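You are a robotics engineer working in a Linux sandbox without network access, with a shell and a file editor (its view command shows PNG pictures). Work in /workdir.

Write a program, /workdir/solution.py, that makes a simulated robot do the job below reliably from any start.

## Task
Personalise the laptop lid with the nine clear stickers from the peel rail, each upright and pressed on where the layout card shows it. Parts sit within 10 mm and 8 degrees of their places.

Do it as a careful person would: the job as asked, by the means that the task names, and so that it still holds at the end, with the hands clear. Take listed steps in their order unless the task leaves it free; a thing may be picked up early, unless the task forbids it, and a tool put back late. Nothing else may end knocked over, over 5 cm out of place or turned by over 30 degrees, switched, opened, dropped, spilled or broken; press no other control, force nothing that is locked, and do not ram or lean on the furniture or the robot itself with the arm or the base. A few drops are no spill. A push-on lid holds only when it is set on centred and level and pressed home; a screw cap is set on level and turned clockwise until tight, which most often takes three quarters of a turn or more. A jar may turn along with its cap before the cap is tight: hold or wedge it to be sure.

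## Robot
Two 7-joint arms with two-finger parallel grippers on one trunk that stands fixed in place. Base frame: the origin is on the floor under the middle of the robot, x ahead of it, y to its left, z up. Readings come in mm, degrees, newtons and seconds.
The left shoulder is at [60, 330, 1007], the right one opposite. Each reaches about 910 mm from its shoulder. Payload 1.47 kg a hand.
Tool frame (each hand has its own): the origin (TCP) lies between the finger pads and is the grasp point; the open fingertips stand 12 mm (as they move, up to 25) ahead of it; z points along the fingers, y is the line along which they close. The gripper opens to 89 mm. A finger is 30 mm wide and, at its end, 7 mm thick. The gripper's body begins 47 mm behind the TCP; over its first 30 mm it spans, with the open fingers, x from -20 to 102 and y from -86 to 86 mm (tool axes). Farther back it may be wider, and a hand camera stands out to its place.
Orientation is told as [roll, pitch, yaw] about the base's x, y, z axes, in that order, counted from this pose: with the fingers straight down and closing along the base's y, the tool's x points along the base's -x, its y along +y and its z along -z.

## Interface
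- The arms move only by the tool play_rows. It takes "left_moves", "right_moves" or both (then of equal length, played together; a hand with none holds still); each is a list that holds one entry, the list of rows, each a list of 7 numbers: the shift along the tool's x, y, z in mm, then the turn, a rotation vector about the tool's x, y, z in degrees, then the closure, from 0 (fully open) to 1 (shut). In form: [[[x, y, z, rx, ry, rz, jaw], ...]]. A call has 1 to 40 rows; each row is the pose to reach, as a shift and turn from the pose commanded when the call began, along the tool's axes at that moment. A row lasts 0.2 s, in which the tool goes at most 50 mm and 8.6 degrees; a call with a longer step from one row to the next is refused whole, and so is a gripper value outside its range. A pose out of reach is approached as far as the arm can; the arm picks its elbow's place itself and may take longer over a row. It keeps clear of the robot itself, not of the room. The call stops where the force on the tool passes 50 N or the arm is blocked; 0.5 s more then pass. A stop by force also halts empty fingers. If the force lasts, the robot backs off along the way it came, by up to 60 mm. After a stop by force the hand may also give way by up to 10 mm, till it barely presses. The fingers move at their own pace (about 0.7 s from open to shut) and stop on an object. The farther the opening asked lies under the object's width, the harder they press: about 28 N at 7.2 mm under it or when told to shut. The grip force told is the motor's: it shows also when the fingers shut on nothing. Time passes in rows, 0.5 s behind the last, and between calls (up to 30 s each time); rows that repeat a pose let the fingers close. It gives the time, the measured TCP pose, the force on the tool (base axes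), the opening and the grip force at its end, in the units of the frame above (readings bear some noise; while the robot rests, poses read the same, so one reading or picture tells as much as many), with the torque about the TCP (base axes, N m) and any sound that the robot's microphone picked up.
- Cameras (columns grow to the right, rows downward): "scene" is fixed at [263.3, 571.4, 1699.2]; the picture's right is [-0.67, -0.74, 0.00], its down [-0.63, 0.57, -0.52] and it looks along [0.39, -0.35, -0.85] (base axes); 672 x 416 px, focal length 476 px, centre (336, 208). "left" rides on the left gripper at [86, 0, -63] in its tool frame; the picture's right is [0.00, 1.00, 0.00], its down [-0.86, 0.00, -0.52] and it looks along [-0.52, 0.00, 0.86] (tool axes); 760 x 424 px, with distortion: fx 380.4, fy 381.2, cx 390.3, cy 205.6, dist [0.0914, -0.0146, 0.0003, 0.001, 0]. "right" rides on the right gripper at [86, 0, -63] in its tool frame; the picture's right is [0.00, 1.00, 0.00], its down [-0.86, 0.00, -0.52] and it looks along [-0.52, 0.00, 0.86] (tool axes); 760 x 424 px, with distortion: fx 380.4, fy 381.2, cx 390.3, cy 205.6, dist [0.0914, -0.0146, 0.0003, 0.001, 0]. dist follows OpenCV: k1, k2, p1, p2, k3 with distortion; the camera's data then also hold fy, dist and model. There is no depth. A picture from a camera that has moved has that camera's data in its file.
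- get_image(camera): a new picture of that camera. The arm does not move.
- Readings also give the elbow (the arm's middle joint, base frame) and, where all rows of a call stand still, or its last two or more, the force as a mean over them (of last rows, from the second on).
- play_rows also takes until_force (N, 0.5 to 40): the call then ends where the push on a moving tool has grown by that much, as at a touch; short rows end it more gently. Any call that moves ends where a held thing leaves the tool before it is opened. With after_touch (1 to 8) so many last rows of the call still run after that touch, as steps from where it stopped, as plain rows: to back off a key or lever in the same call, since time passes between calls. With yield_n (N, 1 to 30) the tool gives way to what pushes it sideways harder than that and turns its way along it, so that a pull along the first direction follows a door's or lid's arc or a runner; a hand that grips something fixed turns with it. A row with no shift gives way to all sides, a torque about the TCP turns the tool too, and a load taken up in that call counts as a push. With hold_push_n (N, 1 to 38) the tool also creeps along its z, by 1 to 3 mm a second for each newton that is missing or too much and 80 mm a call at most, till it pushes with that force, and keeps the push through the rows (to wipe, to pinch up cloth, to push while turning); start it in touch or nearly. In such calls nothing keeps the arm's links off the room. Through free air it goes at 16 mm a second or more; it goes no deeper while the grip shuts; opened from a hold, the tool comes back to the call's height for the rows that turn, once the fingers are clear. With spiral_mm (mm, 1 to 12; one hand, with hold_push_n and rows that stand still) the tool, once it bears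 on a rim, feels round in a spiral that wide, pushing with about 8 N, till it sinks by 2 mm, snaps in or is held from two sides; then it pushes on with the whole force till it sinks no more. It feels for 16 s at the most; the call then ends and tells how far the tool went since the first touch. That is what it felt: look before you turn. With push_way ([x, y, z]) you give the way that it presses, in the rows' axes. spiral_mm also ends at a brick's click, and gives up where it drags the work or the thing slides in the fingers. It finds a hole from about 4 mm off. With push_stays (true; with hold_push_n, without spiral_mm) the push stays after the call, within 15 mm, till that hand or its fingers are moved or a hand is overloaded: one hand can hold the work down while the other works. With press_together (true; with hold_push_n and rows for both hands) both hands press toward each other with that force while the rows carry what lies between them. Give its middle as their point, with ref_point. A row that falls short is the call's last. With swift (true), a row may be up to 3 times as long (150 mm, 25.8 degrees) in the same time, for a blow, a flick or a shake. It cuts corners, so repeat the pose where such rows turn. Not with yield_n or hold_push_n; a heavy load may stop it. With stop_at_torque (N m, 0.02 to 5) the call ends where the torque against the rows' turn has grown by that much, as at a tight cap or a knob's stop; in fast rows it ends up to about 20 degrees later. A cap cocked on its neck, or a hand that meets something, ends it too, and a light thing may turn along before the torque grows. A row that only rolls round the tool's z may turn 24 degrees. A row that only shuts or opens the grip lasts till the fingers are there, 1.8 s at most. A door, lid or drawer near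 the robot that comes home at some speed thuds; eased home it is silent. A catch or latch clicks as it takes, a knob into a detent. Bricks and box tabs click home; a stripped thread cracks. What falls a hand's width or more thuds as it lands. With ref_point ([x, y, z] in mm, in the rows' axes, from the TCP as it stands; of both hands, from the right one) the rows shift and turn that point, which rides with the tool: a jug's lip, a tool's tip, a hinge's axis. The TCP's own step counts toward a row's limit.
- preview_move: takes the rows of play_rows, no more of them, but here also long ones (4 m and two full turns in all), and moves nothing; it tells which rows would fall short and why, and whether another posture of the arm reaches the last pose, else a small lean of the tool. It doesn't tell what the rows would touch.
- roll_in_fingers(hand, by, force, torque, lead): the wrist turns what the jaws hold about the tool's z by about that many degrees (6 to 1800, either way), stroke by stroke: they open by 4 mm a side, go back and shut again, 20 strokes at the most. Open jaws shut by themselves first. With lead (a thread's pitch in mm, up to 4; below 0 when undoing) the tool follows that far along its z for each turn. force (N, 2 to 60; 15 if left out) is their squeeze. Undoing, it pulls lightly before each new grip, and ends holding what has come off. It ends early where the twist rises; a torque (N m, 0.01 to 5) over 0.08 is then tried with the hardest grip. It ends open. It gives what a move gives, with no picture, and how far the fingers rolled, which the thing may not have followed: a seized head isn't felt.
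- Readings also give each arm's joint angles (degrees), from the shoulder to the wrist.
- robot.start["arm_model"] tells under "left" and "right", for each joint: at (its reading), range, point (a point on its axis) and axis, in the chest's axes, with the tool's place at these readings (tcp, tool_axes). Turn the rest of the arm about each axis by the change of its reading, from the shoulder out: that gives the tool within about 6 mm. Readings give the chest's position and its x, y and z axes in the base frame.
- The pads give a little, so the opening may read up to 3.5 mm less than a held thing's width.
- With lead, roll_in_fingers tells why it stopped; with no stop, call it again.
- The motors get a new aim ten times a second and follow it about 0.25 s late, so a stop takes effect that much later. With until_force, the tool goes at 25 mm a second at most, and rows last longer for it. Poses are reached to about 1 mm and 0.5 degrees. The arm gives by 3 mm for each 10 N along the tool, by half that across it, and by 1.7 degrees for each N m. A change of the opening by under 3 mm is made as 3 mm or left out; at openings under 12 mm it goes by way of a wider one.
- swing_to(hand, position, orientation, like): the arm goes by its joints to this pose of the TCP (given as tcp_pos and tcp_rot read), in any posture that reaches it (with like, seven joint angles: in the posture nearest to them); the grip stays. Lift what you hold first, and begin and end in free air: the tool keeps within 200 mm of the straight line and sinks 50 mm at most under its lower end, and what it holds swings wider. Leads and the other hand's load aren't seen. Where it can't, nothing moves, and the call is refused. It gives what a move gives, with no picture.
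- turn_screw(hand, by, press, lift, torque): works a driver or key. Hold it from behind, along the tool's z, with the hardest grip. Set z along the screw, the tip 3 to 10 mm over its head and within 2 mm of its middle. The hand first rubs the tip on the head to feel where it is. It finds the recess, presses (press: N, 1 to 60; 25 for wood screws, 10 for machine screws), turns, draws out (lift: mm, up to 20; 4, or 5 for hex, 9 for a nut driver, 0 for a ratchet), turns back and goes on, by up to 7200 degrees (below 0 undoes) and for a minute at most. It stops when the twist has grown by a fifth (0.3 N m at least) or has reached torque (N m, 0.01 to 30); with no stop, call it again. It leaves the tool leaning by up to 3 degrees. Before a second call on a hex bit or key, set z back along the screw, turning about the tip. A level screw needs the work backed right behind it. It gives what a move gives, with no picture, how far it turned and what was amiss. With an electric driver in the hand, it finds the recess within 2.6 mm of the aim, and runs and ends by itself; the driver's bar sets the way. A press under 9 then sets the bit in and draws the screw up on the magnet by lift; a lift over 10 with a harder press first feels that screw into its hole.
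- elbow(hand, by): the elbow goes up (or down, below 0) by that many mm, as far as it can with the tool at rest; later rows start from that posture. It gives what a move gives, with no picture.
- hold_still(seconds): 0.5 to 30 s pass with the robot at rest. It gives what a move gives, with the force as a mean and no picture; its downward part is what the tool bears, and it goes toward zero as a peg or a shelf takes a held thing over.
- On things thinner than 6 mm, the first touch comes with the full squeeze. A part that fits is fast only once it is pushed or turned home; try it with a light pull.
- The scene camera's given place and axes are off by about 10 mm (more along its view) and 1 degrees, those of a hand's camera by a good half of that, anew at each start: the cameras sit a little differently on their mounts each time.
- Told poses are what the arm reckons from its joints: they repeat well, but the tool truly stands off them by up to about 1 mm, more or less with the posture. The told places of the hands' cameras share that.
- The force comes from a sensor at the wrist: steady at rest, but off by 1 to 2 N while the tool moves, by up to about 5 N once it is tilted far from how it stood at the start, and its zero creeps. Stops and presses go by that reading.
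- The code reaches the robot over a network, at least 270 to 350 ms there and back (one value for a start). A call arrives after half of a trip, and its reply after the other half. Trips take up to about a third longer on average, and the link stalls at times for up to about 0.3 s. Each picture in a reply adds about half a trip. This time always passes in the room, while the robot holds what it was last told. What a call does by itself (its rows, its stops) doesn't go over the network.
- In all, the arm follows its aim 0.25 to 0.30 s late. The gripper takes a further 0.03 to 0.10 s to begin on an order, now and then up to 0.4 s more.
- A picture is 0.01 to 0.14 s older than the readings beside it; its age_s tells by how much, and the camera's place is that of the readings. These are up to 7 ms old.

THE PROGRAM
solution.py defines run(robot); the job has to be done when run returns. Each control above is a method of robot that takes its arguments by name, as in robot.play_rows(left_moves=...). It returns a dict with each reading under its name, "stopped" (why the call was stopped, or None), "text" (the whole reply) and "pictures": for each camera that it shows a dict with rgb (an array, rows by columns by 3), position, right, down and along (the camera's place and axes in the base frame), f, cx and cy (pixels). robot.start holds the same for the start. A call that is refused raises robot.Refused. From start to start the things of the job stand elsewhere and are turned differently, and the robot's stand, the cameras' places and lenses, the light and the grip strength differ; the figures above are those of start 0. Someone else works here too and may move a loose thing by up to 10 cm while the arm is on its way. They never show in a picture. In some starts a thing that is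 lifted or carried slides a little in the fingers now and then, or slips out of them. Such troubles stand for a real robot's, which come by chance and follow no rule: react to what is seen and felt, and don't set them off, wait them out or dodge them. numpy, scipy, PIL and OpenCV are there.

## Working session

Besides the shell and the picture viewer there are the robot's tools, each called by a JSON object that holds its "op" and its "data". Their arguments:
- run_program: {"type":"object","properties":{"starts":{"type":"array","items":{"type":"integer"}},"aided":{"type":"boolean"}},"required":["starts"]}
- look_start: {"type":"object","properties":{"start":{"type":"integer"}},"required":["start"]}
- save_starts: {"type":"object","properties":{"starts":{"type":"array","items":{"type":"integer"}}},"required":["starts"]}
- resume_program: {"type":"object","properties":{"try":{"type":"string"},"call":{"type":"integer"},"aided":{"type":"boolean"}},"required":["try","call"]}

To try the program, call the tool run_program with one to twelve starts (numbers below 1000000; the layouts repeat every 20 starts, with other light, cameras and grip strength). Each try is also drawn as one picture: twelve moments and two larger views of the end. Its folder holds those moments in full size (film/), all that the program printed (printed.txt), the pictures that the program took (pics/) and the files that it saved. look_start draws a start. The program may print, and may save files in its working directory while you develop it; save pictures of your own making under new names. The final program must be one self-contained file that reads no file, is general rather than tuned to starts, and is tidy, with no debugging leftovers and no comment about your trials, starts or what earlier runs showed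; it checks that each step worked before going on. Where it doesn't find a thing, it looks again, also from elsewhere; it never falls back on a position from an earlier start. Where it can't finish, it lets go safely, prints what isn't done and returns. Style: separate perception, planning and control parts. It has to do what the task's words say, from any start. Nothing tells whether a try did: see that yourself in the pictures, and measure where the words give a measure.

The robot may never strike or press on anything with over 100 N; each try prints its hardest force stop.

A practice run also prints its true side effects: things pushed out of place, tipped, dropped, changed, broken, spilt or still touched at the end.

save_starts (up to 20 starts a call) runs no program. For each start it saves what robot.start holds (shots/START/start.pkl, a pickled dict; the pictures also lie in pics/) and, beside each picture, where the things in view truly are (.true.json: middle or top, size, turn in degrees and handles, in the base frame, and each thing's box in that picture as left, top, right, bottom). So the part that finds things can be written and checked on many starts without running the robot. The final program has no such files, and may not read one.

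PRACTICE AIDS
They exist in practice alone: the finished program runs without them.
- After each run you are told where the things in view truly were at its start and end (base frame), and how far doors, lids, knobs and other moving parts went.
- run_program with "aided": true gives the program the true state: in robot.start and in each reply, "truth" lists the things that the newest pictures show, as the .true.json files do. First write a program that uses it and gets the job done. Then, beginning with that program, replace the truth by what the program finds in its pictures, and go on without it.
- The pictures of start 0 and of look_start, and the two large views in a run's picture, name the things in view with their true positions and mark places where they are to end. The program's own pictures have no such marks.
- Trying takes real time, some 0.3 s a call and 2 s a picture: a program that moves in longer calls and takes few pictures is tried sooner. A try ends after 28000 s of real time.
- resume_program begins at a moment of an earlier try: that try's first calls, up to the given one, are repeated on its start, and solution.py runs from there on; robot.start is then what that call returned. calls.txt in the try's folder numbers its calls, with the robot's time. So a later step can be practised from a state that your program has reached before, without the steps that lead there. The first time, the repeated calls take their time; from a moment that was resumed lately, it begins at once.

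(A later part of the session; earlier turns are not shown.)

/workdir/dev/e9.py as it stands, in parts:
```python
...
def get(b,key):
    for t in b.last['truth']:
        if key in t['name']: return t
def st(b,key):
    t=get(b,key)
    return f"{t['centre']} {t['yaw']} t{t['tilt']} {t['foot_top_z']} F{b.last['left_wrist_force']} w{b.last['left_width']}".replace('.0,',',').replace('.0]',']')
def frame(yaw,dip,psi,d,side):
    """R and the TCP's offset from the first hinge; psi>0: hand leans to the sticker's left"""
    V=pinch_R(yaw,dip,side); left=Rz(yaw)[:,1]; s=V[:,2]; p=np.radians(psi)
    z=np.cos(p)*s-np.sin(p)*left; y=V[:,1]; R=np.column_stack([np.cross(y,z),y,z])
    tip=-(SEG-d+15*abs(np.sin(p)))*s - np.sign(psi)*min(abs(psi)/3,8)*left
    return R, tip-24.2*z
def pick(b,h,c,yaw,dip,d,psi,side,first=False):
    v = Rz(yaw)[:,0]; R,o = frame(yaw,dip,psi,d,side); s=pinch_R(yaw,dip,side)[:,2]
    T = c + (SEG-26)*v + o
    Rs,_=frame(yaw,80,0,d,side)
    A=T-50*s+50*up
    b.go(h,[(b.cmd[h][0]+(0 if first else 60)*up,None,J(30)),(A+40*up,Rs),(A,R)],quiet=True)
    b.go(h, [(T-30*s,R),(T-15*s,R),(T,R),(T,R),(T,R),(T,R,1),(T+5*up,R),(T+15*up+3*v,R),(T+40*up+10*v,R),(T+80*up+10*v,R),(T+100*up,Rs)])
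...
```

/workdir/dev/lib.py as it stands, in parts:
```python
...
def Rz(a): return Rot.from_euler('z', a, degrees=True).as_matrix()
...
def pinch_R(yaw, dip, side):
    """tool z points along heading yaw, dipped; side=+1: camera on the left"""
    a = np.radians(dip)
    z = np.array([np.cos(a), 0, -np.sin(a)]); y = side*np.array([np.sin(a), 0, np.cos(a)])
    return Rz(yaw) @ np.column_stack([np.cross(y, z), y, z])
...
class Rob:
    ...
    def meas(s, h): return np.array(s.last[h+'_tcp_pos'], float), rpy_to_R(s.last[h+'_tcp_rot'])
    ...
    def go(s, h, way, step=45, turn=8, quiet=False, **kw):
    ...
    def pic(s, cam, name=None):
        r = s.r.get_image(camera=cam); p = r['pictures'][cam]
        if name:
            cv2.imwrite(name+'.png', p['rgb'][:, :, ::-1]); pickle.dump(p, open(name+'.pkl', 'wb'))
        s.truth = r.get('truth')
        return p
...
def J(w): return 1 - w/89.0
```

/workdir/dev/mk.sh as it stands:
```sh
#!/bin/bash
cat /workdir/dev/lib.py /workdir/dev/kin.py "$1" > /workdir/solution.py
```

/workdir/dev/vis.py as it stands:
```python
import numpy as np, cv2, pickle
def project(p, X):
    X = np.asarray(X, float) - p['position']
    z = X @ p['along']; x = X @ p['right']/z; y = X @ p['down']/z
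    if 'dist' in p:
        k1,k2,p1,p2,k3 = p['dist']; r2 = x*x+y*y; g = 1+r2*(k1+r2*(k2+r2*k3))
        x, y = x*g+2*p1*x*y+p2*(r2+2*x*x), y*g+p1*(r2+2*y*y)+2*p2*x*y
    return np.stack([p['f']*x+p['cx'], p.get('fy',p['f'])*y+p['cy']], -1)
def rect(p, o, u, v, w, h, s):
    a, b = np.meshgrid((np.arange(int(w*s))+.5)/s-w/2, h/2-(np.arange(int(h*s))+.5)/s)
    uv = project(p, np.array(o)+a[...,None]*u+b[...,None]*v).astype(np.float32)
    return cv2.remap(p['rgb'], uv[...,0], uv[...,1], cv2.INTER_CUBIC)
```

View /workdir/viz/a.png

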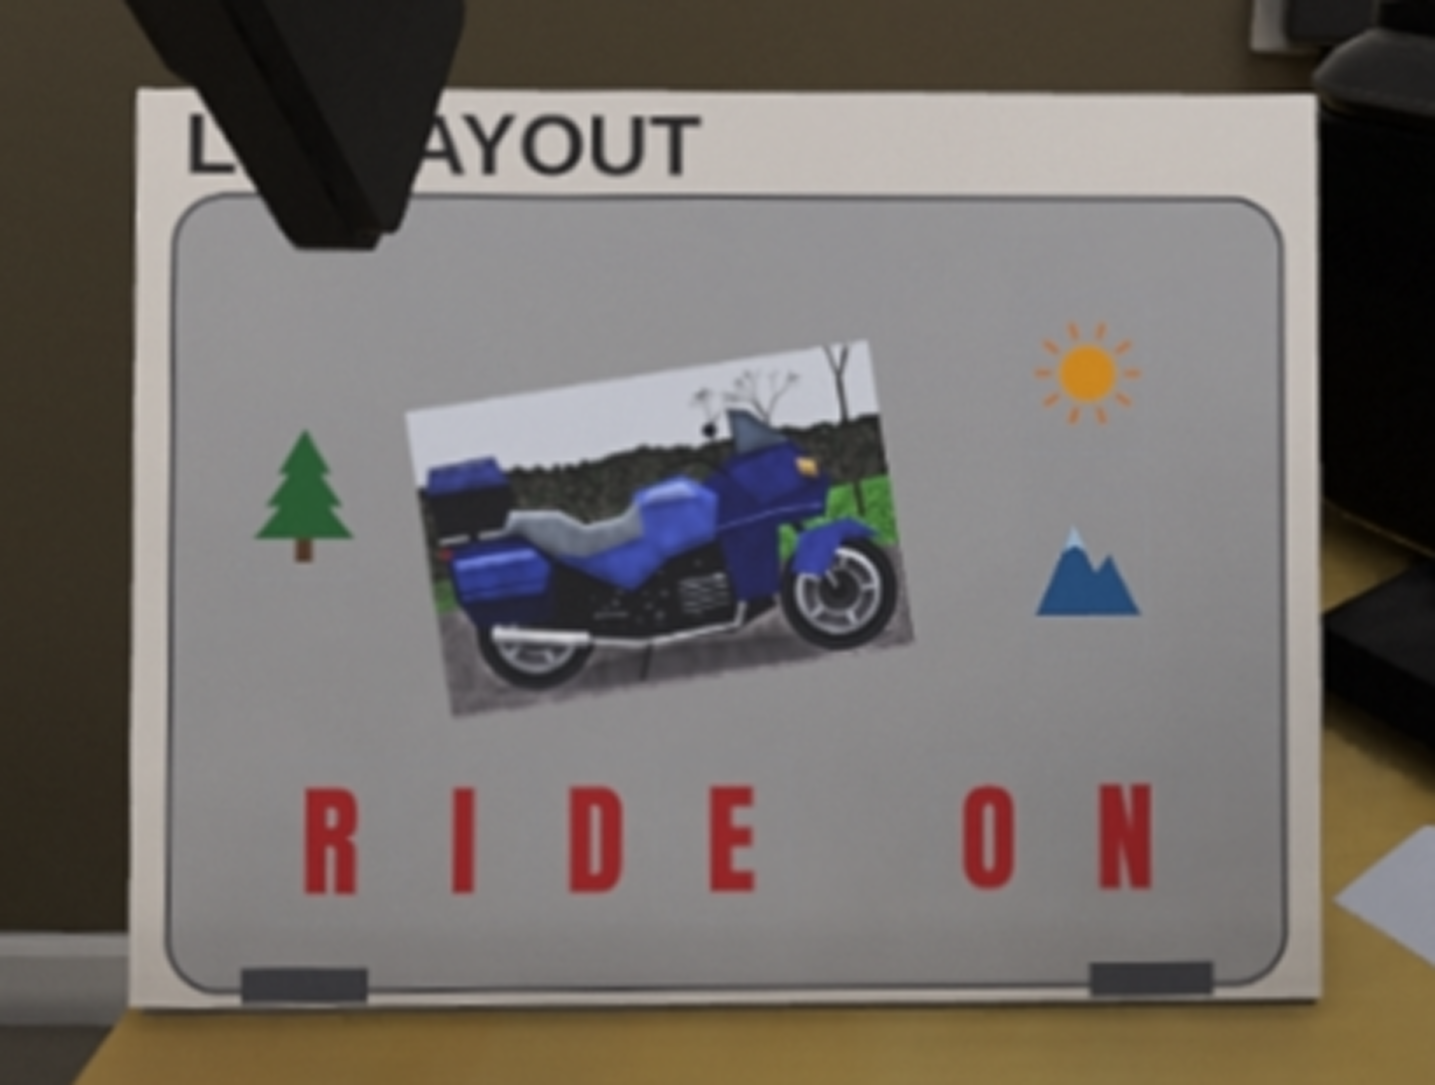

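View /workdir/start0/pics/000_left.png

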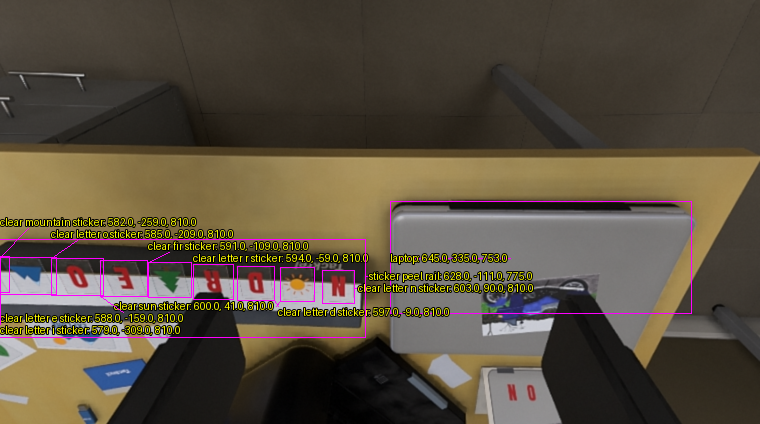

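```bash
cd /workdir/dev; cat > layouts.py <<'EOF'
import json,glob,numpy as np
ORDER=['letter n','sun','letter d','letter r','fir','letter e','letter o','mountain','letter i']
TARGET={'fir':(-135.4,31.4),'sun':(115.9,70.2),'mountain':(115.9,7),'letter r':(-126.8,-79),'letter i':(-84.5,-79),'letter d':(-42,-79),'letter e':(1,-79),'letter o':(84.3,-79),'letter n':(127.5,-79)}
def truth(s):
    T={}
    for f in glob.glob(f'/workdir/shots/{s}/pics/*.true.json'):
        for t in json.load(open(f))['things']: T[t['name']]=t
    return T
EOF
cat > reach.py <<'EOF'
exec(open('lib.py').read()); from layouts import *
def need(sh,tcp,z):
    W=tcp-246*z-sh; a=W@z; r=np.linalg.norm(W-a*z); return np.hypot(a,r-76)
SH={'L':np.array([60,330,1007.]),'R':np.array([60,-330,1007.])}
for s in range(20):
    T=truth(s); lap=T['laptop']; rail=T['sticker peel rail']; ly=lap['yaw']-90; ry=rail['yaw']+90
    line=f"{s:2d} lap{lap['centre'][:2]} {ly:4.0f} rail{rail['centre'][:2]} {ry:4.0f} "
    out=[]
    for i,k in enumerate(ORDER):
        c=np.array(rail['centre'])*[1,1,0]+[0,0,810]+Rz(ry)@[-38,200-50*i,0]
        t=np.array(lap['centre'])*[1,1,0]+[0,0,777.5]+Rz(ly)@[TARGET[k][1],-TARGET[k][0],0]
        o=k.replace('letter ','')[:3]+':'
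        for h in 'LR':
            z=pinch_R(ry,30,1)[:,2]; tcp=c-Rz(ry)[:,0]*8.7-34*z
            pk=max(need(SH[h],tcp+np.array([0,0,u]),z) for u in(0,30))
            best=0
            for dip in range(95,39,-5):
                z=pinch_R(ly,dip,1)[:,2]; tcp=t-Rz(ly)[:,0]*8.7-32*z
                if max(need(SH[h],tcp+np.array([0,0,u]),z) for u in(0,30))<638: best=dip;break
            if h=='L' or lp>638 or lb<80: o+=f"{h}{'ok' if pk<638 else int(pk)}/{best} "
            lp,lb=pk,best
        if not o.endswith('Lok/95 ') and not o.endswith('Lok/90 '): out.append(o)
    print(line,'|'.join(out))
EOF
python reach.py
```

```text
 0 lap[645.0, 335.0]    0 rail[628.0, -111.0]   -3  
 1 lap[695.0, 285.0]    0 rail[693.0, -179.0]    0  sun:Lok/85 |mou:L677/95 Rok/60 |i:L721/95 Rok/0 
 2 lap[645.0, 235.0]    0 rail[611.0, -207.0]   -5  mou:L640/95 Rok/80 |i:L685/95 Rok/0 
 3 lap[695.0, 335.0]    0 rail[638.0, -166.0]  -10  
 4 lap[645.0, 185.0]    0 rail[574.0, -244.0]   -8  mou:L646/95 Rok/90 |i:L690/95 Rok/65 
 5 lap[645.0, 335.0]    0 rail[601.0, -110.0]  -15  
 6 lap[695.0, 285.0]    0 rail[631.0, -185.0]    9  sun:Lok/85 |o:L653/95 Rok/70 |mou:L701/95 Rok/60 |i:L749/95 Rok/0 
 7 lap[695.0, 335.0]    0 rail[639.0, -130.0]    1  i:L659/95 Rok/0 
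 8 lap[645.0, 335.0]    0 rail[520.0, -136.0]    0  
 9 lap[596.0, 273.0] -179 rail[581.0, -212.0]  -10  i:L651/95 Rok/0 
10 lap[695.0, 285.0]    0 rail[648.0, -166.0]   -7  sun:Lok/85 |i:L651/95 Rok/0 
11 lap[645.0, 335.0]    0 rail[573.0, -146.0]    5  i:L670/95 Rok/0 
12 lap[645.0, 285.0]    0 rail[616.0, -150.0]  -12  
13 lap[695.0, 335.0]    0 rail[625.0, -164.0]    1  mou:L638/95 Rok/45 |i:L684/95 Rok/0 
14 lap[695.0, 285.0]    0 rail[653.0, -177.0]   12  sun:Lok/85 |o:L671/95 Rok/70 |mou:L719/95 Rok/60 |i:L768/95 Rok/0 
15 lap[695.0, 335.0]    0 rail[625.0, -155.0]   -7  
16 lap[695.0, 235.0]    0 rail[664.0, -229.0]   -6  sun:Lok/85 |mou:L677/95 Rok/70 |i:L720/95 Rok/0 
17 lap[645.0, 335.0]    0 rail[565.0, -144.0]   -9  
18 lap[695.0, 285.0]    0 rail[618.0, -213.0]   -9  sun:Lok/85 |i:L670/95 Rok/0 
19 lap[695.0, 335.0]    0 rail[613.0, -117.0]   -9  
```

```bash
cd /workdir/dev; sed -e '/^def place/,$d' e9.py > e11.py; cat >> e11.py <<'EOF'
def place(b,h,c,yaw,dip,d,F,w,mode,side,key):
    v = Rz(yaw)[:,0]; R,o = frame(yaw,dip,0,d,side); a=np.radians(dip)
    E = c+26*v; dn=list(map(float,R.T@-up))
    def T(f3,f2): return E - SEG*(np.cos(f3)+np.cos(f2))*v + SEG*(np.sin(f3)+np.sin(f2))*up + o
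    path=[T(f,f+(a-f)/3)+3*v*(f/a) for f in np.linspace(a*.8,0,8)]
    b.go(h, [(path[0]+50*up+10*v,R),(path[0]+8*up+8*v,R,1),(None,None),(path[0]+4*up+4*v,R)]+[(p,R) for p in path]+[(T(0,0)+3*up,R)],step=35)
    L=[st(b,key)]; z=lambda: ' dz %.1f'%(b.meas(h)[0][2]-T(0,0)[2])
    if key in('letter n','sun'): b.pic(h,'held_'+key[-1])
    b.go(h,[(None,None)]*6,hold_push_n=F,push_way=dn,quiet=True); L.append(st(b,key)+z())
    if mode=='still':
        b.go(h, [(None,None,J(w))],quiet=True); L.append(st(b,key)+z())
        b.go(h,[(b.cmd[h][0]-24*v,R)],step=3,quiet=True); L.append(st(b,key)+z())
    if mode=='push':
        B=b.cmd[h][0]
        b.go(h, [(None,None,J(w)),(B-2*v,R),(B-4*v,R),(None,None)],hold_push_n=F,push_way=dn,quiet=True); L.append(st(b,key)+z())
        b.go(h,[(b.cmd[h][0]-22*v,R)],step=3,hold_push_n=F,push_way=dn,quiet=True); L.append(st(b,key)+z())
    b.go(h,[(b.cmd[h][0]+15*up-5*v,R)],step=8,quiet=True); L.append(st(b,key))
    t=get(b,key); ok=t['foot_top_z'][1]<783
    print('##',key,(d,dip,F,w,mode),'OK' if ok else 'FAIL', np.round(np.array(t['centre'])-c)[:2],*['\n##    '+l for l in L])
    return ok
D=[90,85,80,75,70,65]
SETS={-111:[(10,x,4,13,'still') for x in D], -110:[(10,x,4,13,'push') for x in D], -130:[(10,x,8,13,'still') for x in D], -117:[(13,x,6,16,'push') for x in D],
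      -136:[(13,x,6,13,'still') for x in D], -144:[(15,x,6,16,'push') for x in D], -146:[(10,x,2,13,'still') for x in D], -155:[(7,x,6,13,'still') for x in D]}
def run(robot):
    b = Rob(robot); h='left'
    b.go('right',[(np.array([330,-480,1100.]),None)])
    rail=get(b,'peel rail'); lap=np.array(get(b,'laptop')['centre']); yaw=rail['yaw']+90
    keys=['letter n','sun','letter d','letter r','fir','letter e']
    C=[np.array(get(b,k)['centre']) for k in keys]
    for i,(d,dip,F,w,mode) in enumerate(SETS[int(rail['centre'][1])]):
        pick(b,h,C[i],yaw,30,d,0,-1,i==0)
        c=np.array([lap[0]-75,lap[1]-130+45*i,777.5])
        if not place(b,h,c,0,dip,d,F,w,mode,-1,keys[i]):
            b.go(h,[(b.cmd[h][0]+60*up,None,1)],quiet=True)
            if not place(b,h,c,0,92,d,5,16,'push',-1,keys[i]): break
    b.go(h,[(b.cmd[h][0]+100*up,None)])
    print('\n'*3000)
EOF
./mk.sh e11.py
```

```text
(no output)
```

{"op": "run_program", "data": {"starts": [0,5,7,19,8,17,11,15], "aided": true}}

```text
start 0: the program crashed; ended at 3 s after 1 calls; force stops 0; side effects: none; picture: runs/014_start0/film.png
truly, at the start (base frame, mm): laptop middle [645.0, 335.0, 753.0], turned 90.0 degrees; clear letter n sticker middle [603.0, 90.0, 810.0], turned -93.0 degrees; clear sun sticker middle [600.0, 41.0, 810.0], turned -93.0 degrees; clear letter d sticker middle [597.0, -9.0, 810.0], turned -93.0 degrees; clear letter r sticker middle [594.0, -59.0, 810.0], turned -93.0 degrees; clear fir sticker middle [591.0, -109.0, 810.0], turned -93.0 degrees; clear letter e sticker middle [588.0, -159.0, 810.0], turned -93.0 degrees; clear letter o sticker middle [585.0, -209.0, 810.0], turned -93.0 degrees; clear mountain sticker middle [582.0, -259.0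, 810.0], turned -93.0 degrees; clear letter i sticker middle [579.0, -309.0, 810.0], turned -93.0 degrees; sticker peel rail middle [628.0, -111.0, 775.0], turned -93.0 degrees
truly, at the end (base frame, mm): laptop middle [645.0, 335.0, 753.0], turned 90.0 degrees; clear letter n sticker middle [603.0, 90.0, 810.0], turned -93.0 degrees; clear sun sticker middle [600.0, 41.0, 810.0], turned -93.0 degrees; clear letter d sticker middle [597.0, -9.0, 810.0], turned -93.0 degrees; clear letter r sticker middle [594.0, -59.0, 810.0], turned -93.0 degrees; clear fir sticker middle [591.0, -109.0, 810.0], turned -93.0 degrees; clear letter e sticker middle [588.0, -159.0, 810.0], turned -93.0 degrees; clear letter o sticker middle [585.0, -209.0, 810.0], turned -93.0 degrees; clear mountain sticker middle [582.0, -259.0, 810.0], turned -93.0 degrees; clear letter i sticker middle [579.0, -309.0, 810.0], turned -93.0 degrees
right t 2.5 pos [329.9, -480.6, 1099.6] rot [0.1, -0.1, -0.1] F [-0.1, 0.0, 0.2] w 88.8 g 0.1 q [56.1, -62.7, -42.4, 120.5, -39.4, 109.3, -161.9] stop None 
Traceback (most recent call last):
  File "solution.py", line 136, in run
    rail=get(b,'peel rail'); lap=np.array(get(b,'laptop')['centre']); yaw=rail['yaw']+90
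                                                                          ~~~~^^^^^^^
TypeError: 'NoneType' object is not subscriptable

start 5: the program crashed; ended at 3 s after 1 calls; force stops 0; side effects: none; picture: runs/014_start5/film.png
truly, at the start (base frame, mm): laptop middle [645.0, 335.0, 753.0], turned 90.0 degrees; clear letter n sticker middle [616.0, 93.0, 810.0], turned -105.0 degrees; clear sun sticker middle [603.0, 45.0, 810.0], turned -105.0 degrees; clear letter d sticker middle [590.0, -4.0, 810.0], turned -105.0 degrees; clear letter r sticker middle [578.0, -52.0, 810.0], turned -105.0 degrees; clear fir sticker middle [565.0, -100.0, 810.0], turned -105.0 degrees; clear letter e sticker middle [552.0, -149.0, 810.0], turned -105.0 degrees; clear letter o sticker middle [539.0, -197.0, 810.0], turned -105.0 degrees; clear mountain sticker middle [526.0, -245.0, 810.0], turned -105.0 degrees; clear letter i sticker middle [513.0, -293.0, 810.0], turned -105.0 degrees; sticker peel rail middle [601.0, -110.0, 775.0], turned -105.0 degrees; laptop lid middle [646.0, 335.0, 772.0], turned to -0.0 degrees (shut 0.0, open 100.0); motorbike sticker middle [666.0, 357.0, 778.0], turned -81.0 degrees
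truly, at the end (base frame, mm): laptop middle [645.0, 335.0, 753.0], turned 90.0 degrees; clear letter n sticker middle [616.0, 93.0, 810.0], turned -105.0 degrees; clear sun sticker middle [603.0, 45.0, 810.0], turned -105.0 degrees; clear letter d sticker middle [590.0, -4.0, 810.0], turned -105.0 degrees; clear letter r sticker middle [578.0, -52.0, 810.0], turned -105.0 degrees; clear fir sticker middle [565.0, -100.0, 810.0], turned -105.0 degrees; clear letter e sticker middle [552.0, -149.0, 810.0], turned -105.0 degrees; clear letter o sticker middle [539.0, -197.0, 810.0], turned -105.0 degrees; clear mountain sticker middle [526.0, -245.0, 810.0], turned -105.0 degrees; clear letter i sticker middle [513.0, -293.0, 810.0], turned -105.0 degrees; laptop lid middle [646.0, 335.0, 772.0], turned to -0.0 degrees (shut 0.0, open 100.0); motorbike sticker middle [666.0, 357.0, 778.0], turned -81.0 degrees
truly, parts that move: laptop lid turns from 0 (shut) to 100 (open) degrees: -0 at the start, -0 to -0 on the way, -0 at the end
right t 2.4 pos [329.4, -480.3, 1099.9] rot [0.2, -0.2, 0.0] F [0.2, 0.2, -0.1] w 88.7 g 0.0 q [56.4, -63.1, -42.4, 120.4, -39.5, 109.6, -161.8] stop None 
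Traceback (most recent call last):
  File "solution.py", line 136, in run
    rail=get(b,'peel rail'); lap=np.array(get(b,'laptop')['centre']); yaw=rail['yaw']+90
                                                                          ~~~~^^^^^^^
TypeError: 'NoneType' object is not subscriptable

start 7: the program crashed; ended at 3 s after 1 calls; force stops 0; side effects: none; picture: runs/014_start7/film.png
truly, at the start (base frame, mm): laptop middle [695.0, 335.0, 753.0], turned 90.0 degrees; clear letter n sticker middle [599.0, 70.0, 810.0], turned -89.0 degrees; clear sun sticker middle [599.0, 20.0, 810.0], turned -89.0 degrees; clear letter d sticker middle [600.0, -30.0, 810.0], turned -89.0 degrees; clear letter r sticker middle [601.0, -80.0, 810.0], turned -89.0 degrees; clear fir sticker middle [601.0, -130.0, 810.0], turned -89.0 degrees; clear letter e sticker middle [602.0, -180.0, 810.0], turned -89.0 degrees; clear letter o sticker middle [603.0, -230.0, 810.0], turned -89.0 degrees; clear mountain sticker middle [604.0, -280.0, 810.0], turned -89.0 degrees; clear letter i sticker middle [604.0, -330.0, 810.0], turned -89.0 degrees; sticker peel rail middle [639.0, -130.0, 775.0], turned -89.0 degrees; laptop lid middle [696.0, 335.0, 772.0], turned to -0.0 degrees (shut 0.0, open 100.0); motorbike sticker middle [716.0, 357.0, 778.0], turned -81.0 degrees
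truly, at the end (base frame, mm): laptop middle [695.0, 335.0, 753.0], turned 90.0 degrees; clear letter n sticker middle [599.0, 70.0, 810.0], turned -89.0 degrees; clear sun sticker middle [599.0, 20.0, 810.0], turned -89.0 degrees; clear letter d sticker middle [600.0, -30.0, 810.0], turned -89.0 degrees; clear letter r sticker middle [601.0, -80.0, 810.0], turned -89.0 degrees; clear fir sticker middle [601.0, -130.0, 810.0], turned -89.0 degrees; clear letter e sticker middle [602.0, -180.0, 810.0], turned -89.0 degrees; clear letter o sticker middle [603.0, -230.0, 810.0], turned -89.0 degrees; clear mountain sticker middle [604.0, -280.0, 810.0], turned -89.0 degrees; clear letter i sticker middle [604.0, -330.0, 810.0], turned -89.0 degrees; laptop lid middle [696.0, 335.0, 772.0], turned to -0.0 degrees (shut 0.0, open 100.0); motorbike sticker middle [716.0, 357.0, 778.0], turned -81.0 degrees
truly, parts that move: laptop lid turns from 0 (shut) to 100 (open) degrees: -0 at the start, -0 to -0 on the way, -0 at the end
right t 2.4 pos [329.6, -479.9, 1099.7] rot [0.2, -0.2, -0.1] F [0.2, -0.2, 0.0] w 88.7 g 0.0 q [56.2, -63.0, -42.3, 120.5, -39.5, 109.4, -161.7] stop None 
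Traceback (most recent call last):
  File "solution.py", line 136, in run
    rail=get(b,'peel rail'); lap=np.array(get(b,'laptop')['centre']); yaw=rail['yaw']+90
                                                                          ~~~~^^^^^^^
TypeError: 'NoneType' object is not subscriptable

start 19: the program crashed; ended at 3 s after 1 calls; force stops 0; side effects: none; picture: runs/014_start19/film.png
truly, at the start (base frame, mm): laptop middle [695.0, 335.0, 753.0], turned 90.0 degrees; clear letter n sticker middle [607.0, 87.0, 810.0], turned -99.0 degrees; clear sun sticker middle [599.0, 37.0, 810.0], turned -99.0 degrees; clear letter d sticker middle [592.0, -12.0, 810.0], turned -99.0 degrees; clear letter r sticker middle [584.0, -61.0, 810.0], turned -99.0 degrees; clear fir sticker middle [576.0, -111.0, 810.0], turned -99.0 degrees; clear letter e sticker middle [569.0, -160.0, 810.0], turned -99.0 degrees; clear letter o sticker middle [561.0, -210.0, 810.0], turned -99.0 degrees; clear mountain sticker middle [553.0, -259.0, 810.0], turned -99.0 degrees; clear letter i sticker middle [545.0, -308.0, 810.0], turned -99.0 degrees; sticker peel rail middle [613.0, -117.0, 775.0], turned -99.0 degrees
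truly, at the end (base frame, mm): laptop middle [695.0, 335.0, 753.0], turned 90.0 degrees; clear letter n sticker middle [607.0, 87.0, 810.0], turned -99.0 degrees; clear sun sticker middle [599.0, 37.0, 810.0], turned -99.0 degrees; clear letter d sticker middle [592.0, -12.0, 810.0], turned -99.0 degrees; clear letter r sticker middle [584.0, -61.0, 810.0], turned -99.0 degrees; clear fir sticker middle [576.0, -111.0, 810.0], turned -99.0 degrees; clear letter e sticker middle [569.0, -160.0, 810.0], turned -99.0 degrees; clear letter o sticker middle [561.0, -210.0, 810.0], turned -99.0 degrees; clear mountain sticker middle [553.0, -259.0, 810.0], turned -99.0 degrees; clear letter i sticker middle [545.0, -308.0, 810.0], turned -99.0 degrees
right t 3.3 pos [330.5, -479.0, 1100.1] rot [-0.1, 0.1, 0.0] F [-0.2, 0.2, 0.2] w 88.7 g 0.1 q [52.5, -59.6, -42.2, 120.9, -37.3, 106.9, -164.6] stop None 
Traceback (most recent call last):
  File "solution.py", line 136, in run
    rail=get(b,'peel rail'); lap=np.array(get(b,'laptop')['centre']); yaw=rail['yaw']+90
                                                                          ~~~~^^^^^^^
TypeError: 'NoneType' object is not subscriptable

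start 8: the program ran to its end; ended at 159 s after 52 calls; force stops 0; side effects: none; picture: runs/014_start8/film.png
truly, at the start (base frame, mm): laptop middle [645.0, 335.0, 753.0], turned 90.0 degrees; clear letter n sticker middle [483.0, 64.0, 810.0], turned -90.0 degrees; clear sun sticker middle [483.0, 14.0, 810.0], turned -90.0 degrees; clear letter d sticker middle [483.0, -36.0, 810.0], turned -90.0 degrees; clear letter r sticker middle [483.0, -86.0, 810.0], turned -90.0 degrees; clear fir sticker middle [482.0, -136.0, 810.0], turned -90.0 degrees; clear letter e sticker middle [482.0, -186.0, 810.0], turned -90.0 degrees; clear letter o sticker middle [482.0, -236.0, 810.0], turned -90.0 degrees; clear mountain sticker middle [482.0, -286.0, 810.0], turned -90.0 degrees; clear letter i sticker middle [482.0, -336.0, 810.0], turned -90.0 degrees; sticker peel rail middle [520.0, -136.0, 775.0], turned -90.0 degrees; laptop lid middle [646.0, 335.0, 772.0], turned to -0.0 degrees (shut 0.0, open 100.0); motorbike sticker middle [666.0, 357.0, 778.0], turned -81.0 degrees
truly, at the end (base frame, mm): laptop middle [645.0, 335.0, 753.0], turned 90.0 degrees; clear letter n sticker middle [571.0, 205.0, 778.0], turned -90.0 degrees; clear sun sticker middle [561.0, 251.0, 778.0], turned -90.0 degrees; clear letter d sticker middle [567.0, 295.0, 778.0], turned -90.0 degrees; clear letter r sticker middle [569.0, 340.0, 778.0], turned -90.0 degrees; clear fir sticker middle [572.0, 384.0, 780.0], turned -90.0 degrees; clear letter e sticker middle [571.0, 431.0, 778.0], turned -90.0 degrees; clear letter o sticker middle [482.0, -236.0, 810.0], turned -90.0 degrees; clear mountain sticker middle [482.0, -286.0, 810.0], turned -90.0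 degrees; clear letter i sticker middle [482.0, -336.0, 810.0], turned -90.0 degrees; motorbike sticker middle [665.0, 357.0, 778.0], turned -81.0 degrees; laptop lid middle [646.0, 335.0, 772.0], turned to -0.0 degrees (shut 0.0, open 100.0); layout card middle [869.0, 441.0, 829.0], turned -92.0 degrees
truly, parts that move: laptop lid turns from 0 (shut) to 100 (open) degrees: -0 at the start, -0 to -0 on the way, -0 at the end; printer power button slides from 0 (shut) to 2 (open) mm: -0 at the start, -0 to -0 on the way, -0 at the end; printer copy button slides from 0 (shut) to 2 (open) mm: -0 at the start, -0 to -0 on the way, -0 at the end; printer scan button slides from 0 (shut) to 2 (open) mm: -0 at the start, -0 to -0 on the way, -0 at the end; printer paper flap turns from 0 (shut) to 90 (open) degrees: 90 at the start, 90 to 90 on the way, 90 at the end; printer tray extension slides from 0 (shut) to 82 (open) mm: 0 at the start, 0 to 0 on the way, 0 at the end

start 17: the program ran to its end; ended at 147 s after 46 calls; force stops 0; side effects: none; picture: runs/014_start17/film.png
truly, at the start (base frame, mm): laptop middle [645.0, 335.0, 753.0], turned 90.0 degrees; clear letter n sticker middle [559.0, 60.0, 810.0], turned -99.0 degrees; clear sun sticker middle [551.0, 10.0, 810.0], turned -99.0 degrees; clear letter d sticker middle [543.0, -39.0, 810.0], turned -99.0 degrees; clear letter r sticker middle [536.0, -89.0, 810.0], turned -99.0 degrees; clear fir sticker middle [528.0, -138.0, 810.0], turned -99.0 degrees; clear letter e sticker middle [520.0, -187.0, 810.0], turned -99.0 degrees; clear letter o sticker middle [512.0, -237.0, 810.0], turned -99.0 degrees; clear mountain sticker middle [504.0, -286.0, 810.0], turned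 -99.0 degrees; clear letter i sticker middle [497.0, -336.0, 810.0], turned -99.0 degrees; sticker peel rail middle [565.0, -144.0, 775.0], turned -99.0 degrees; laptop lid middle [646.0, 335.0, 772.0], turned to -0.0 degrees (shut 0.0, open 100.0); motorbike sticker middle [666.0, 357.0, 778.0], turned -81.0 degrees
truly, at the end (base frame, mm): laptop middle [645.0, 335.0, 753.0], turned 90.0 degrees; clear letter n sticker middle [572.0, 206.0, 778.0], turned -90.0 degrees; clear sun sticker middle [569.0, 253.0, 778.0], turned -90.0 degrees; clear letter d sticker middle [570.0, 297.0, 778.0], turned -90.0 degrees; clear letter r sticker middle [570.0, 342.0, 778.0], turned -90.0 degrees; clear fir sticker middle [572.0, 387.0, 778.0], turned -90.0 degrees; clear letter e sticker middle [570.0, 430.0, 778.0], turned -91.0 degrees; clear letter o sticker middle [512.0, -237.0, 810.0], turned -99.0 degrees; clear mountain sticker middle [504.0, -286.0, 810.0], turned -99.0 degrees; clear letter i sticker middle [496.0, -336.0, 810.0], turned -99.0 degrees; laptop lid middle [646.0, 335.0, 772.0], turned to -0.0 degrees (shut 0.0, open 100.0); motorbike sticker middle [665.0, 357.0, 778.0], turned -81.0 degrees; layout card middle [890.0, 440.0, 829.0], turned -90.0 degrees; backing paper scrap middle [861.0, 257.0, 740.0], its own corners [[813.0, 249.0, 740.0], [833.0, 227.0, 740.0], [866.0, 221.0, 740.0], [877.0, 299.0, 740.0]], 100% lying open
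truly, parts that move: laptop lid turns from 0 (shut) to 100 (open) degrees: -0 at the start, -0 to -0 on the way, -0 at the end; printer paper flap turns from 0 (shut) to 90 (open) degrees: 90 at the start, 90 to 90 on the way, 90 at the end; printer tray extension slides from 0 (shut) to 82 (open) mm: 0 at the start, 0 to 0 on the way, 0 at the end

start 11: the program ran to its end; ended at 154 s after 52 calls; force stops 0; side effects: none; picture: runs/014_start11/film.png
truly, at the start (base frame, mm): laptop middle [645.0, 335.0, 753.0], turned 90.0 degrees; clear letter n sticker middle [519.0, 51.0, 810.0], turned -85.0 degrees; clear sun sticker middle [523.0, 1.0, 810.0], turned -85.0 degrees; clear letter d sticker middle [527.0, -49.0, 810.0], turned -85.0 degrees; clear letter r sticker middle [531.0, -99.0, 810.0], turned -85.0 degrees; clear fir sticker middle [535.0, -149.0, 810.0], turned -85.0 degrees; clear letter e sticker middle [539.0, -199.0, 810.0], turned -85.0 degrees; clear letter o sticker middle [543.0, -248.0, 810.0], turned -85.0 degrees; clear mountain sticker middle [548.0, -298.0, 810.0], turned -85.0 degrees; clear letter i sticker middle [552.0, -348.0, 810.0], turned -85.0 degrees; sticker peel rail middle [573.0, -146.0, 775.0], turned -85.0 degrees; laptop lid middle [646.0, 335.0, 772.0], turned to -0.0 degrees (shut 0.0, open 100.0); motorbike sticker middle [666.0, 358.0, 778.0], turned -81.0 degrees; backing of the hello sticker middle [772.0, -160.0, 740.0], turned -77.0 degrees; clear hello sticker middle [774.0, -169.0, 740.0], turned -77.0 degrees
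truly, at the end (base frame, mm): laptop middle [645.0, 335.0, 753.0], turned 90.0 degrees; clear letter n sticker middle [571.0, 206.0, 778.0], turned -90.0 degrees; clear sun sticker middle [577.0, 250.0, 780.0], turned -90.0 degrees; clear letter r sticker middle [572.0, 340.0, 778.0], turned -90.0 degrees; clear fir sticker middle [579.0, 386.0, 778.0], turned -90.0 degrees; clear letter e sticker middle [574.0, 431.0, 780.0], turned -90.0 degrees; clear letter o sticker middle [543.0, -249.0, 810.0], turned -85.0 degrees; clear mountain sticker middle [547.0, -298.0, 810.0], turned -85.0 degrees; clear letter i sticker middle [552.0, -348.0, 810.0], turned -85.0 degrees; motorbike sticker middle [665.0, 358.0, 778.0], turned -81.0 degrees; laptop lid middle [646.0, 335.0, 772.0], turned to -0.0 degrees (shut 0.0, open 100.0); layout card middle [890.0, 440.0, 829.0], turned -90.0 degrees; backing paper scrap middle [861.0, 257.0, 740.0], its own corners [[813.0, 250.0, 740.0], [833.0, 227.0, 740.0], [866.0, 221.0, 740.0], [877.0, 299.0, 740.0]], 100% lying open
truly, parts that move: laptop lid turns from 0 (shut) to 100 (open) degrees: -0 at the start, -0 to -0 on the way, -0 at the end; printer paper flap turns from 0 (shut) to 90 (open) degrees: 90 at the start, 90 to 90 on the way, 90 at the end; printer tray extension slides from 0 (shut) to 82 (open) mm: 0 at the start, 0 to 0 on the way, 0 at the end

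start 15: the program crashed; ended at 4 s after 1 calls; force stops 0; side effects: none; picture: runs/014_start15/film.png
truly, at the start (base frame, mm): laptop middle [695.0, 335.0, 753.0], turned 90.0 degrees; clear letter n sticker middle [612.0, 49.0, 810.0], turned -97.0 degrees; clear sun sticker middle [606.0, -1.0, 810.0], turned -97.0 degrees; clear letter d sticker middle [600.0, -51.0, 810.0], turned -97.0 degrees; clear letter r sticker middle [594.0, -100.0, 810.0], turned -97.0 degrees; clear fir sticker middle [587.0, -150.0, 810.0], turned -97.0 degrees; clear letter e sticker middle [581.0, -199.0, 810.0], turned -97.0 degrees; clear letter o sticker middle [575.0, -249.0, 810.0], turned -97.0 degrees; clear mountain sticker middle [569.0, -299.0, 810.0], turned -97.0 degrees; clear letter i sticker middle [563.0, -348.0, 810.0], turned -97.0 degrees; sticker peel rail middle [625.0, -155.0, 775.0], turned -97.0 degrees
truly, at the end (base frame, mm): laptop middle [695.0, 335.0, 753.0], turned 90.0 degrees; clear letter n sticker middle [612.0, 49.0, 810.0], turned -97.0 degrees; clear sun sticker middle [606.0, -1.0, 810.0], turned -97.0 degrees; clear letter d sticker middle [600.0, -51.0, 810.0], turned -97.0 degrees; clear letter r sticker middle [594.0, -100.0, 810.0], turned -97.0 degrees; clear fir sticker middle [587.0, -150.0, 810.0], turned -97.0 degrees; clear letter e sticker middle [581.0, -199.0, 810.0], turned -97.0 degrees; clear letter o sticker middle [575.0, -249.0, 810.0], turned -97.0 degrees; clear mountain sticker middle [569.0, -299.0, 810.0], turned -97.0 degrees; clear letter i sticker middle [563.0, -348.0, 810.0], turned -97.0 degrees
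right t 3.4 pos [330.7, -479.0, 1100.0] rot [0.0, 0.0, -0.1] F [0.1, -0.1, 0.0] w 88.7 g 0.0 q [52.6, -59.7, -42.2, 120.8, -37.3, 106.9, -164.4] stop None 
Traceback (most recent call last):
  File "solution.py", line 136, in run
    rail=get(b,'peel rail'); lap=np.array(get(b,'laptop')['centre']); yaw=rail['yaw']+90
                                                                          ~~~~^^^^^^^
TypeError: 'NoneType' object is not subscriptable
```

```bash
for f in /workdir/runs/014*/printed.txt; do echo == $f; grep '^##' $f | cut -c1-200 | sed 's/^## *//' ; done
```

```text
== /workdir/runs/014_start0/printed.txt
== /workdir/runs/014_start11/printed.txt
letter n (10, 90, 2, 13, 'still') OK [1. 1.] 
[579, 206, 787] -90.0 t4 [777, 796] F[-0.2, 0.2, -0.2] w0.5 
[579, 206, 786] -90.0 t0 [777, 795] F[-0.3, -0.1, 2.3] w0.5 dz 1.1 
[576, 206, 786] -90.0 t0 [778, 794] F[0, -0.1, 0.1] w12.9 dz -0.5 
[571, 206, 778] -90.0 t0 [777, 778] F[0.3, 0.1, 0] w12.9 dz -0.0 
[571, 206, 778] -90.0 t0 [777, 778] F[0.3, 0, 0] w12.9
sun (10, 85, 2, 13, 'still') OK [7. 0.] 
[579, 251, 787] -90.0 t3 [777, 796] F[0.2, 0.2, 0.2] w0.5 
[579, 251, 786] -90.0 t0 [777, 795] F[-0.1, 0.7, 2.6] w0.5 dz 0.7 
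[579, 250, 785] -90.0 t12 [777, 793] F[0.2, 0, 0.2] w12.9 dz -0.3 
[577, 250, 780] -90.0 t4 [777, 782] F[0.4, -0.2, 0.1] w12.9 dz -0.4 
[577, 250, 780] -90.0 t4 [777, 782] F[0.1, 0.4, 0.3] w12.9
letter d (10, 80, 2, 13, 'still') OK [1. 1.] 
[578, 295, 786] -90.0 t1 [777, 795] F[0.7, -0.1, 0.4] w0.5 
[578, 296, 786] -90.0 t0 [777, 795] F[0, 0.1, 2.7] w0.5 dz 1.0 
[574, 296, 787] -90.0 t23 [777, 797] F[0.2, 0.1, 0.1] w12.9 dz -0.4 
[571, 296, 778] -90.0 t0 [777, 778] F[0.6, 0.1, -0.1] w12.9 dz -0.5 
[571, 296, 778] -90.0 t0 [777, 778] F[0.7, -0.1, -0.1] w12.9
letter r (10, 75, 2, 13, 'still') OK [2. 0.] 
[577, 340, 788] -90.0 t9 [777, 798] F[-0.1, -0.2, 0.2] w0.5 
[578, 340, 786] -90.0 t1 [777, 795] F[-1.2, 0.3, 3.8] w0.5 dz -0.6 
[575, 340, 785] -90.0 t5 [778, 792] F[0.2, 0.2, 0.2] w12.9 dz -0.6 
[572, 340, 778] -90.0 t0 [778, 778] F[0.4, 0.1, 0.2] w12.9 dz -1.6 
[572, 340, 778] -90.0 t0 [778, 778] F[0.2, 0.1, -0.1] w12.9
fir (10, 70, 2, 13, 'still') FAIL [9. 1.] 
[577, 386, 786] -90.0 t3 [777, 795] F[0.5, -0.1, 0] w0.5 
[577, 386, 786] -90.0 t0 [777, 794] F[-1, -0.3, 3.4] w0.5 dz 0.7 
[578, 386, 782] -90.0 t9 [777, 786] F[0.4, 0.1, 0] w12.9 dz -0.5 
[579, 386, 780] -90.0 t5 [777, 783] F[0.6, 0.2, 0.1] w12.9 dz 0.3 
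[579, 386, 780] -90.0 t5 [777, 783] F[0.6, 0.1, 0.3] w12.9
fir (10, 92, 5, 16, 'push') OK [9. 1.] 
[579, 386, 780] -90.0 t5 [777, 783] F[-0.1, 0, -0.2] w0.0 
[579, 386, 779] -90.0 t3 [777, 780] F[-2.8, -0.2, 5.8] w0.0 dz -6.6 
[579, 386, 778] -90.0 t0 [777, 778] F[-0.1, 0.4, 5.3] w16.1 dz -6.2 
[579, 386, 778] -90.0 t0 [777, 778] F[3.3, -0.3, 5.2] w16.3 dz -6.4 
[579, 386, 778] -90.0 t0 [777, 778] F[0.2, 0.1, -0.1] w16.1
letter e (10, 65, 2, 13, 'still') OK [4. 1.] 
[575, 432, 786] -90.0 t0 [777, 794] F[0.6, -0.1, 3.9] w0.5 
[573, 431, 786] -90.0 t0 [777, 794] F[1.2, 0.7, 0.8] w0.5 dz 1.4 
[574, 431, 783] -90.0 t11 [777, 788] F[0, 0.1, 0.3] w12.9 dz 1.5 
[574, 431, 780] -90.0 t4 [777, 782] F[0.4, 0.2, 0.1] w12.9 dz 1.2 
[574, 431, 780] -90.0 t4 [777, 782] F[0.6, 0.2, 0.2] w12.9
== /workdir/runs/014_start15/printed.txt
== /workdir/runs/014_start17/printed.txt
letter n (15, 90, 6, 16, 'push') OK [2. 1.] 
[579, 206, 788] -90.0 t7 [777, 798] F[-0.2, -0.1, 0.3] w0.4 
[580, 206, 786] -90.0 t0 [777, 795] F[-2.3, 1.6, 7.7] w0.4 dz 0.5 
[575, 206, 784] -90.0 t0 [777, 791] F[2.4, 0.8, 4.2] w16.3 dz -1.8 
[572, 206, 778] -90.0 t0 [777, 778] F[3.2, 0.6, 6.4] w16.7 dz -1.7 
[572, 206, 778] -90.0 t0 [777, 778] F[-0.2, 0.3, 0] w16.0
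sun (15, 85, 6, 16, 'push') OK [-1.  3.] 
[577, 253, 786] -90.0 t0 [777, 795] F[-0.7, 0.7, 9.5] w0.4 
[577, 253, 786] -90.0 t0 [777, 795] F[0.9, 1.3, 5.6] w0.4 dz 3.3 
[571, 253, 783] -90.0 t0 [777, 789] F[0.3, 0.6, 3.6] w16.0 dz -1.9 
[569, 253, 778] -90.0 t0 [777, 778] F[3.6, 0.6, 6.5] w16.7 dz -2.5 
[569, 253, 778] -90.0 t0 [777, 778] F[-0.2, -0.1, 0] w16.0
letter d (15, 80, 6, 16, 'push') OK [0. 2.] 
[577, 297, 786] -91.0 t0 [777, 795] F[-0.3, 1.1, 8.9] w0.4 
[577, 297, 786] -91.0 t0 [777, 795] F[1.4, 0.6, 6.2] w0.4 dz 3.7 
[572, 297, 782] -90.0 t3 [778, 787] F[0.3, 0.8, 3.6] w16.0 dz -1.0 
[570, 297, 778] -90.0 t0 [777, 778] F[3.1, 0, 5.4] w16.7 dz -3.6 
[570, 297, 778] -90.0 t0 [777, 778] F[-0.1, 0.2, -0.1] w16.0
letter r (15, 75, 6, 16, 'push') OK [0. 2.] 
[576, 343, 786] -90.0 t0 [777, 795] F[-2.1, 0.4, 8.5] w0.4 
[576, 342, 786] -90.0 t0 [777, 794] F[0, 0.4, 6.1] w0.4 dz 2.9 
[571, 342, 784] -90.0 t11 [777, 790] F[0.1, 0.3, 3.6] w16.3 dz -1.2 
[570, 342, 778] -90.0 t0 [777, 778] F[1.1, 0.8, 7.2] w17.1 dz -4.4 
[570, 342, 778] -90.0 t0 [777, 778] F[0, 0.1, -0.2] w16.0
fir (15, 70, 6, 16, 'push') OK [2. 2.] 
[577, 387, 786] -91.0 t0 [777, 794] F[-1.1, 0.2, 7.4] w0.4 
[577, 387, 786] -91.0 t0 [777, 794] F[0.4, -0.4, 5.3] w0.4 dz 2.8 
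[573, 387, 784] -91.0 t11 [777, 790] F[1, -1.1, 2.2] w16.3 dz -1.1 
[572, 387, 778] -91.0 t3 [777, 779] F[2.9, 0.3, 4.6] w17.1 dz -5.0 
[572, 387, 778] -91.0 t3 [777, 779] F[0.1, 0, -0.2] w16.0
letter e (15, 65, 6, 16, 'push') OK [0. 0.] 
[578, 430, 786] -91.0 t0 [777, 794] F[-1, -0.7, 7.9] w0.4 
[578, 430, 785] -91.0 t0 [778, 793] F[-0.5, -0.4, 8] w0.4 dz 4.0 
[574, 430, 782] -91.0 t0 [777, 787] F[0.6, 0.2, 2.5] w16.3 dz -0.9 
[570, 430, 778] -91.0 t0 [777, 778] F[2.2, 0.3, 5] w17.1 dz -5.0 
[570, 430, 778] -91.0 t0 [777, 778] F[0.2, -0.2, -0.1] w16.0
== /workdir/runs/014_start19/printed.txt
== /workdir/runs/014_start5/printed.txt
== /workdir/runs/014_start7/printed.txt
== /workdir/runs/014_start8/printed.txt
letter n (13, 90, 6, 13, 'still') OK [1. 0.] 
[579, 205, 787] -90.0 t5 [777, 797] F[0.3, -0.1, 0.3] w0.4 
[579, 205, 786] -90.0 t0 [777, 795] F[-1.3, -0.7, 5.6] w0.4 dz 1.1 
[576, 205, 786] -90.0 t0 [777, 794] F[-0.1, 0, 0.1] w12.8 dz 0.6 
[571, 205, 778] -90.0 t0 [777, 778] F[-0.1, 0, 0.2] w12.8 dz -0.9 
[571, 205, 778] -90.0 t0 [777, 778] F[0.5, -0.1, -0.1] w12.8
sun (13, 85, 6, 13, 'still') OK [-9.  1.] 
[578, 251, 788] -90.0 t8 [777, 798] F[0, 0.2, 0] w0.4 
[578, 251, 786] -90.0 t0 [777, 795] F[-0.7, -0.2, 5.2] w0.4 dz -1.5 
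[573, 251, 788] -90.0 t19 [777, 799] F[0.3, -0.2, 0.5] w12.8 dz -1.6 
[561, 251, 778] -90.0 t0 [777, 778] F[1.4, -0.2, 2] w12.8 dz -3.9 
[561, 251, 778] -90.0 t0 [777, 778] F[0.5, 0.2, 0.2] w12.8
letter d (13, 80, 6, 13, 'still') OK [-3.  0.] 
[577, 295, 786] -90.0 t1 [777, 795] F[0.3, 0.2, 0.1] w0.4 
[577, 295, 786] -90.0 t0 [778, 795] F[-1.2, 1, 3.9] w0.4 dz -0.7 
[572, 295, 786] -90.0 t0 [777, 794] F[0.2, -0.1, 0.3] w12.8 dz -0.9 
[567, 295, 778] -90.0 t0 [777, 778] F[1.2, -0.3, 1.5] w12.8 dz -2.5 
[567, 295, 778] -90.0 t0 [777, 778] F[0.1, -0.1, -0.2] w12.8
letter r (13, 75, 6, 13, 'still') OK [-1.  0.] 
[576, 340, 786] -90.0 t0 [777, 795] F[1, -0.5, 2.2] w0.4 
[576, 340, 786] -90.0 t0 [777, 795] F[-0.6, 0, 5] w0.4 dz 1.1 
[573, 340, 785] -90.0 t0 [777, 792] F[0, 0.2, -0.2] w12.8 dz 1.0 
[569, 340, 778] -90.0 t0 [777, 778] F[0.4, 0.2, -0.1] w12.8 dz -1.3 
[569, 340, 778] -90.0 t0 [777, 778] F[0.4, 0.1, -0.3] w12.8
fir (13, 70, 6, 13, 'still') OK [ 2. -1.] 
[576, 385, 786] -90.0 t0 [777, 794] F[0.6, -0.2, 0.8] w0.4 
[576, 385, 786] -90.0 t0 [777, 794] F[-1.5, 0, 4.9] w0.4 dz 0.8 
[575, 385, 784] -90.0 t13 [777, 791] F[0.2, 0.2, 0.8] w12.8 dz 0.9 
[572, 384, 780] -90.0 t4 [777, 782] F[1.1, 0, 1.6] w12.8 dz -1.1 
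[572, 384, 780] -90.0 t4 [777, 782] F[0.5, 0.4, -0.1] w12.8
letter e (13, 65, 6, 13, 'still') FAIL [1. 1.] 
[575, 431, 785] -90.0 t0 [777, 793] F[0.5, 0.3, 2] w0.4 
[575, 431, 785] -90.0 t0 [777, 793] F[-1.3, -0.2, 6.1] w0.4 dz 0.6 
[574, 431, 784] -90.0 t15 [777, 791] F[0.5, -0.2, 2] w12.8 dz 1.3 
[571, 431, 780] -90.0 t5 [777, 783] F[1.3, 0.4, 1.2] w12.8 dz -1.1 
[571, 431, 780] -90.0 t5 [777, 783] F[0.3, 0.7, -0.2] w12.8
letter e (13, 92, 5, 16, 'push') OK [1. 1.] 
[571, 431, 780] -90.0 t5 [777, 783] F[0.1, -0.2, 0.1] w0.0 
[571, 431, 779] -90.0 t3 [777, 781] F[-2.8, -0.8, 6] w0.0 dz -2.8 
[571, 431, 779] -90.0 t3 [777, 780] F[0, -0.4, 5.6] w16.0 dz -2.4 
[571, 431, 778] -90.0 t0 [777, 778] F[2.5, -0.5, 4.7] w16.4 dz -2.5 
[571, 431, 778] -90.0 t0 [777, 778] F[-0.2, -0.1, 0.2] w16.0
```

```bash
cd /workdir/dev; python - <<'EOF'
import cv2,numpy as np,pickle
from vis import *
ims=[]
for r,n in (('17','held_n'),('8','held_n')):
    ims.append(cv2.imread(f'/workdir/runs/014_start{r}/{n}.png'))
    p=pickle.load(open(f'/workdir/runs/014_start{r}/{n}.pkl','rb'))
    ims.append(cv2.resize(rect(p,[575,250,777.7],np.array([0,-1,0]),np.array([1,0,0]),190,106,4)[:,:,::-1],(760,424)))
cv2.imwrite('/workdir/viz/a.png',np.vstack([np.hstack(ims[:2]),np.hstack(ims[2:])]))
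EOF
```

```text
(no output)
```

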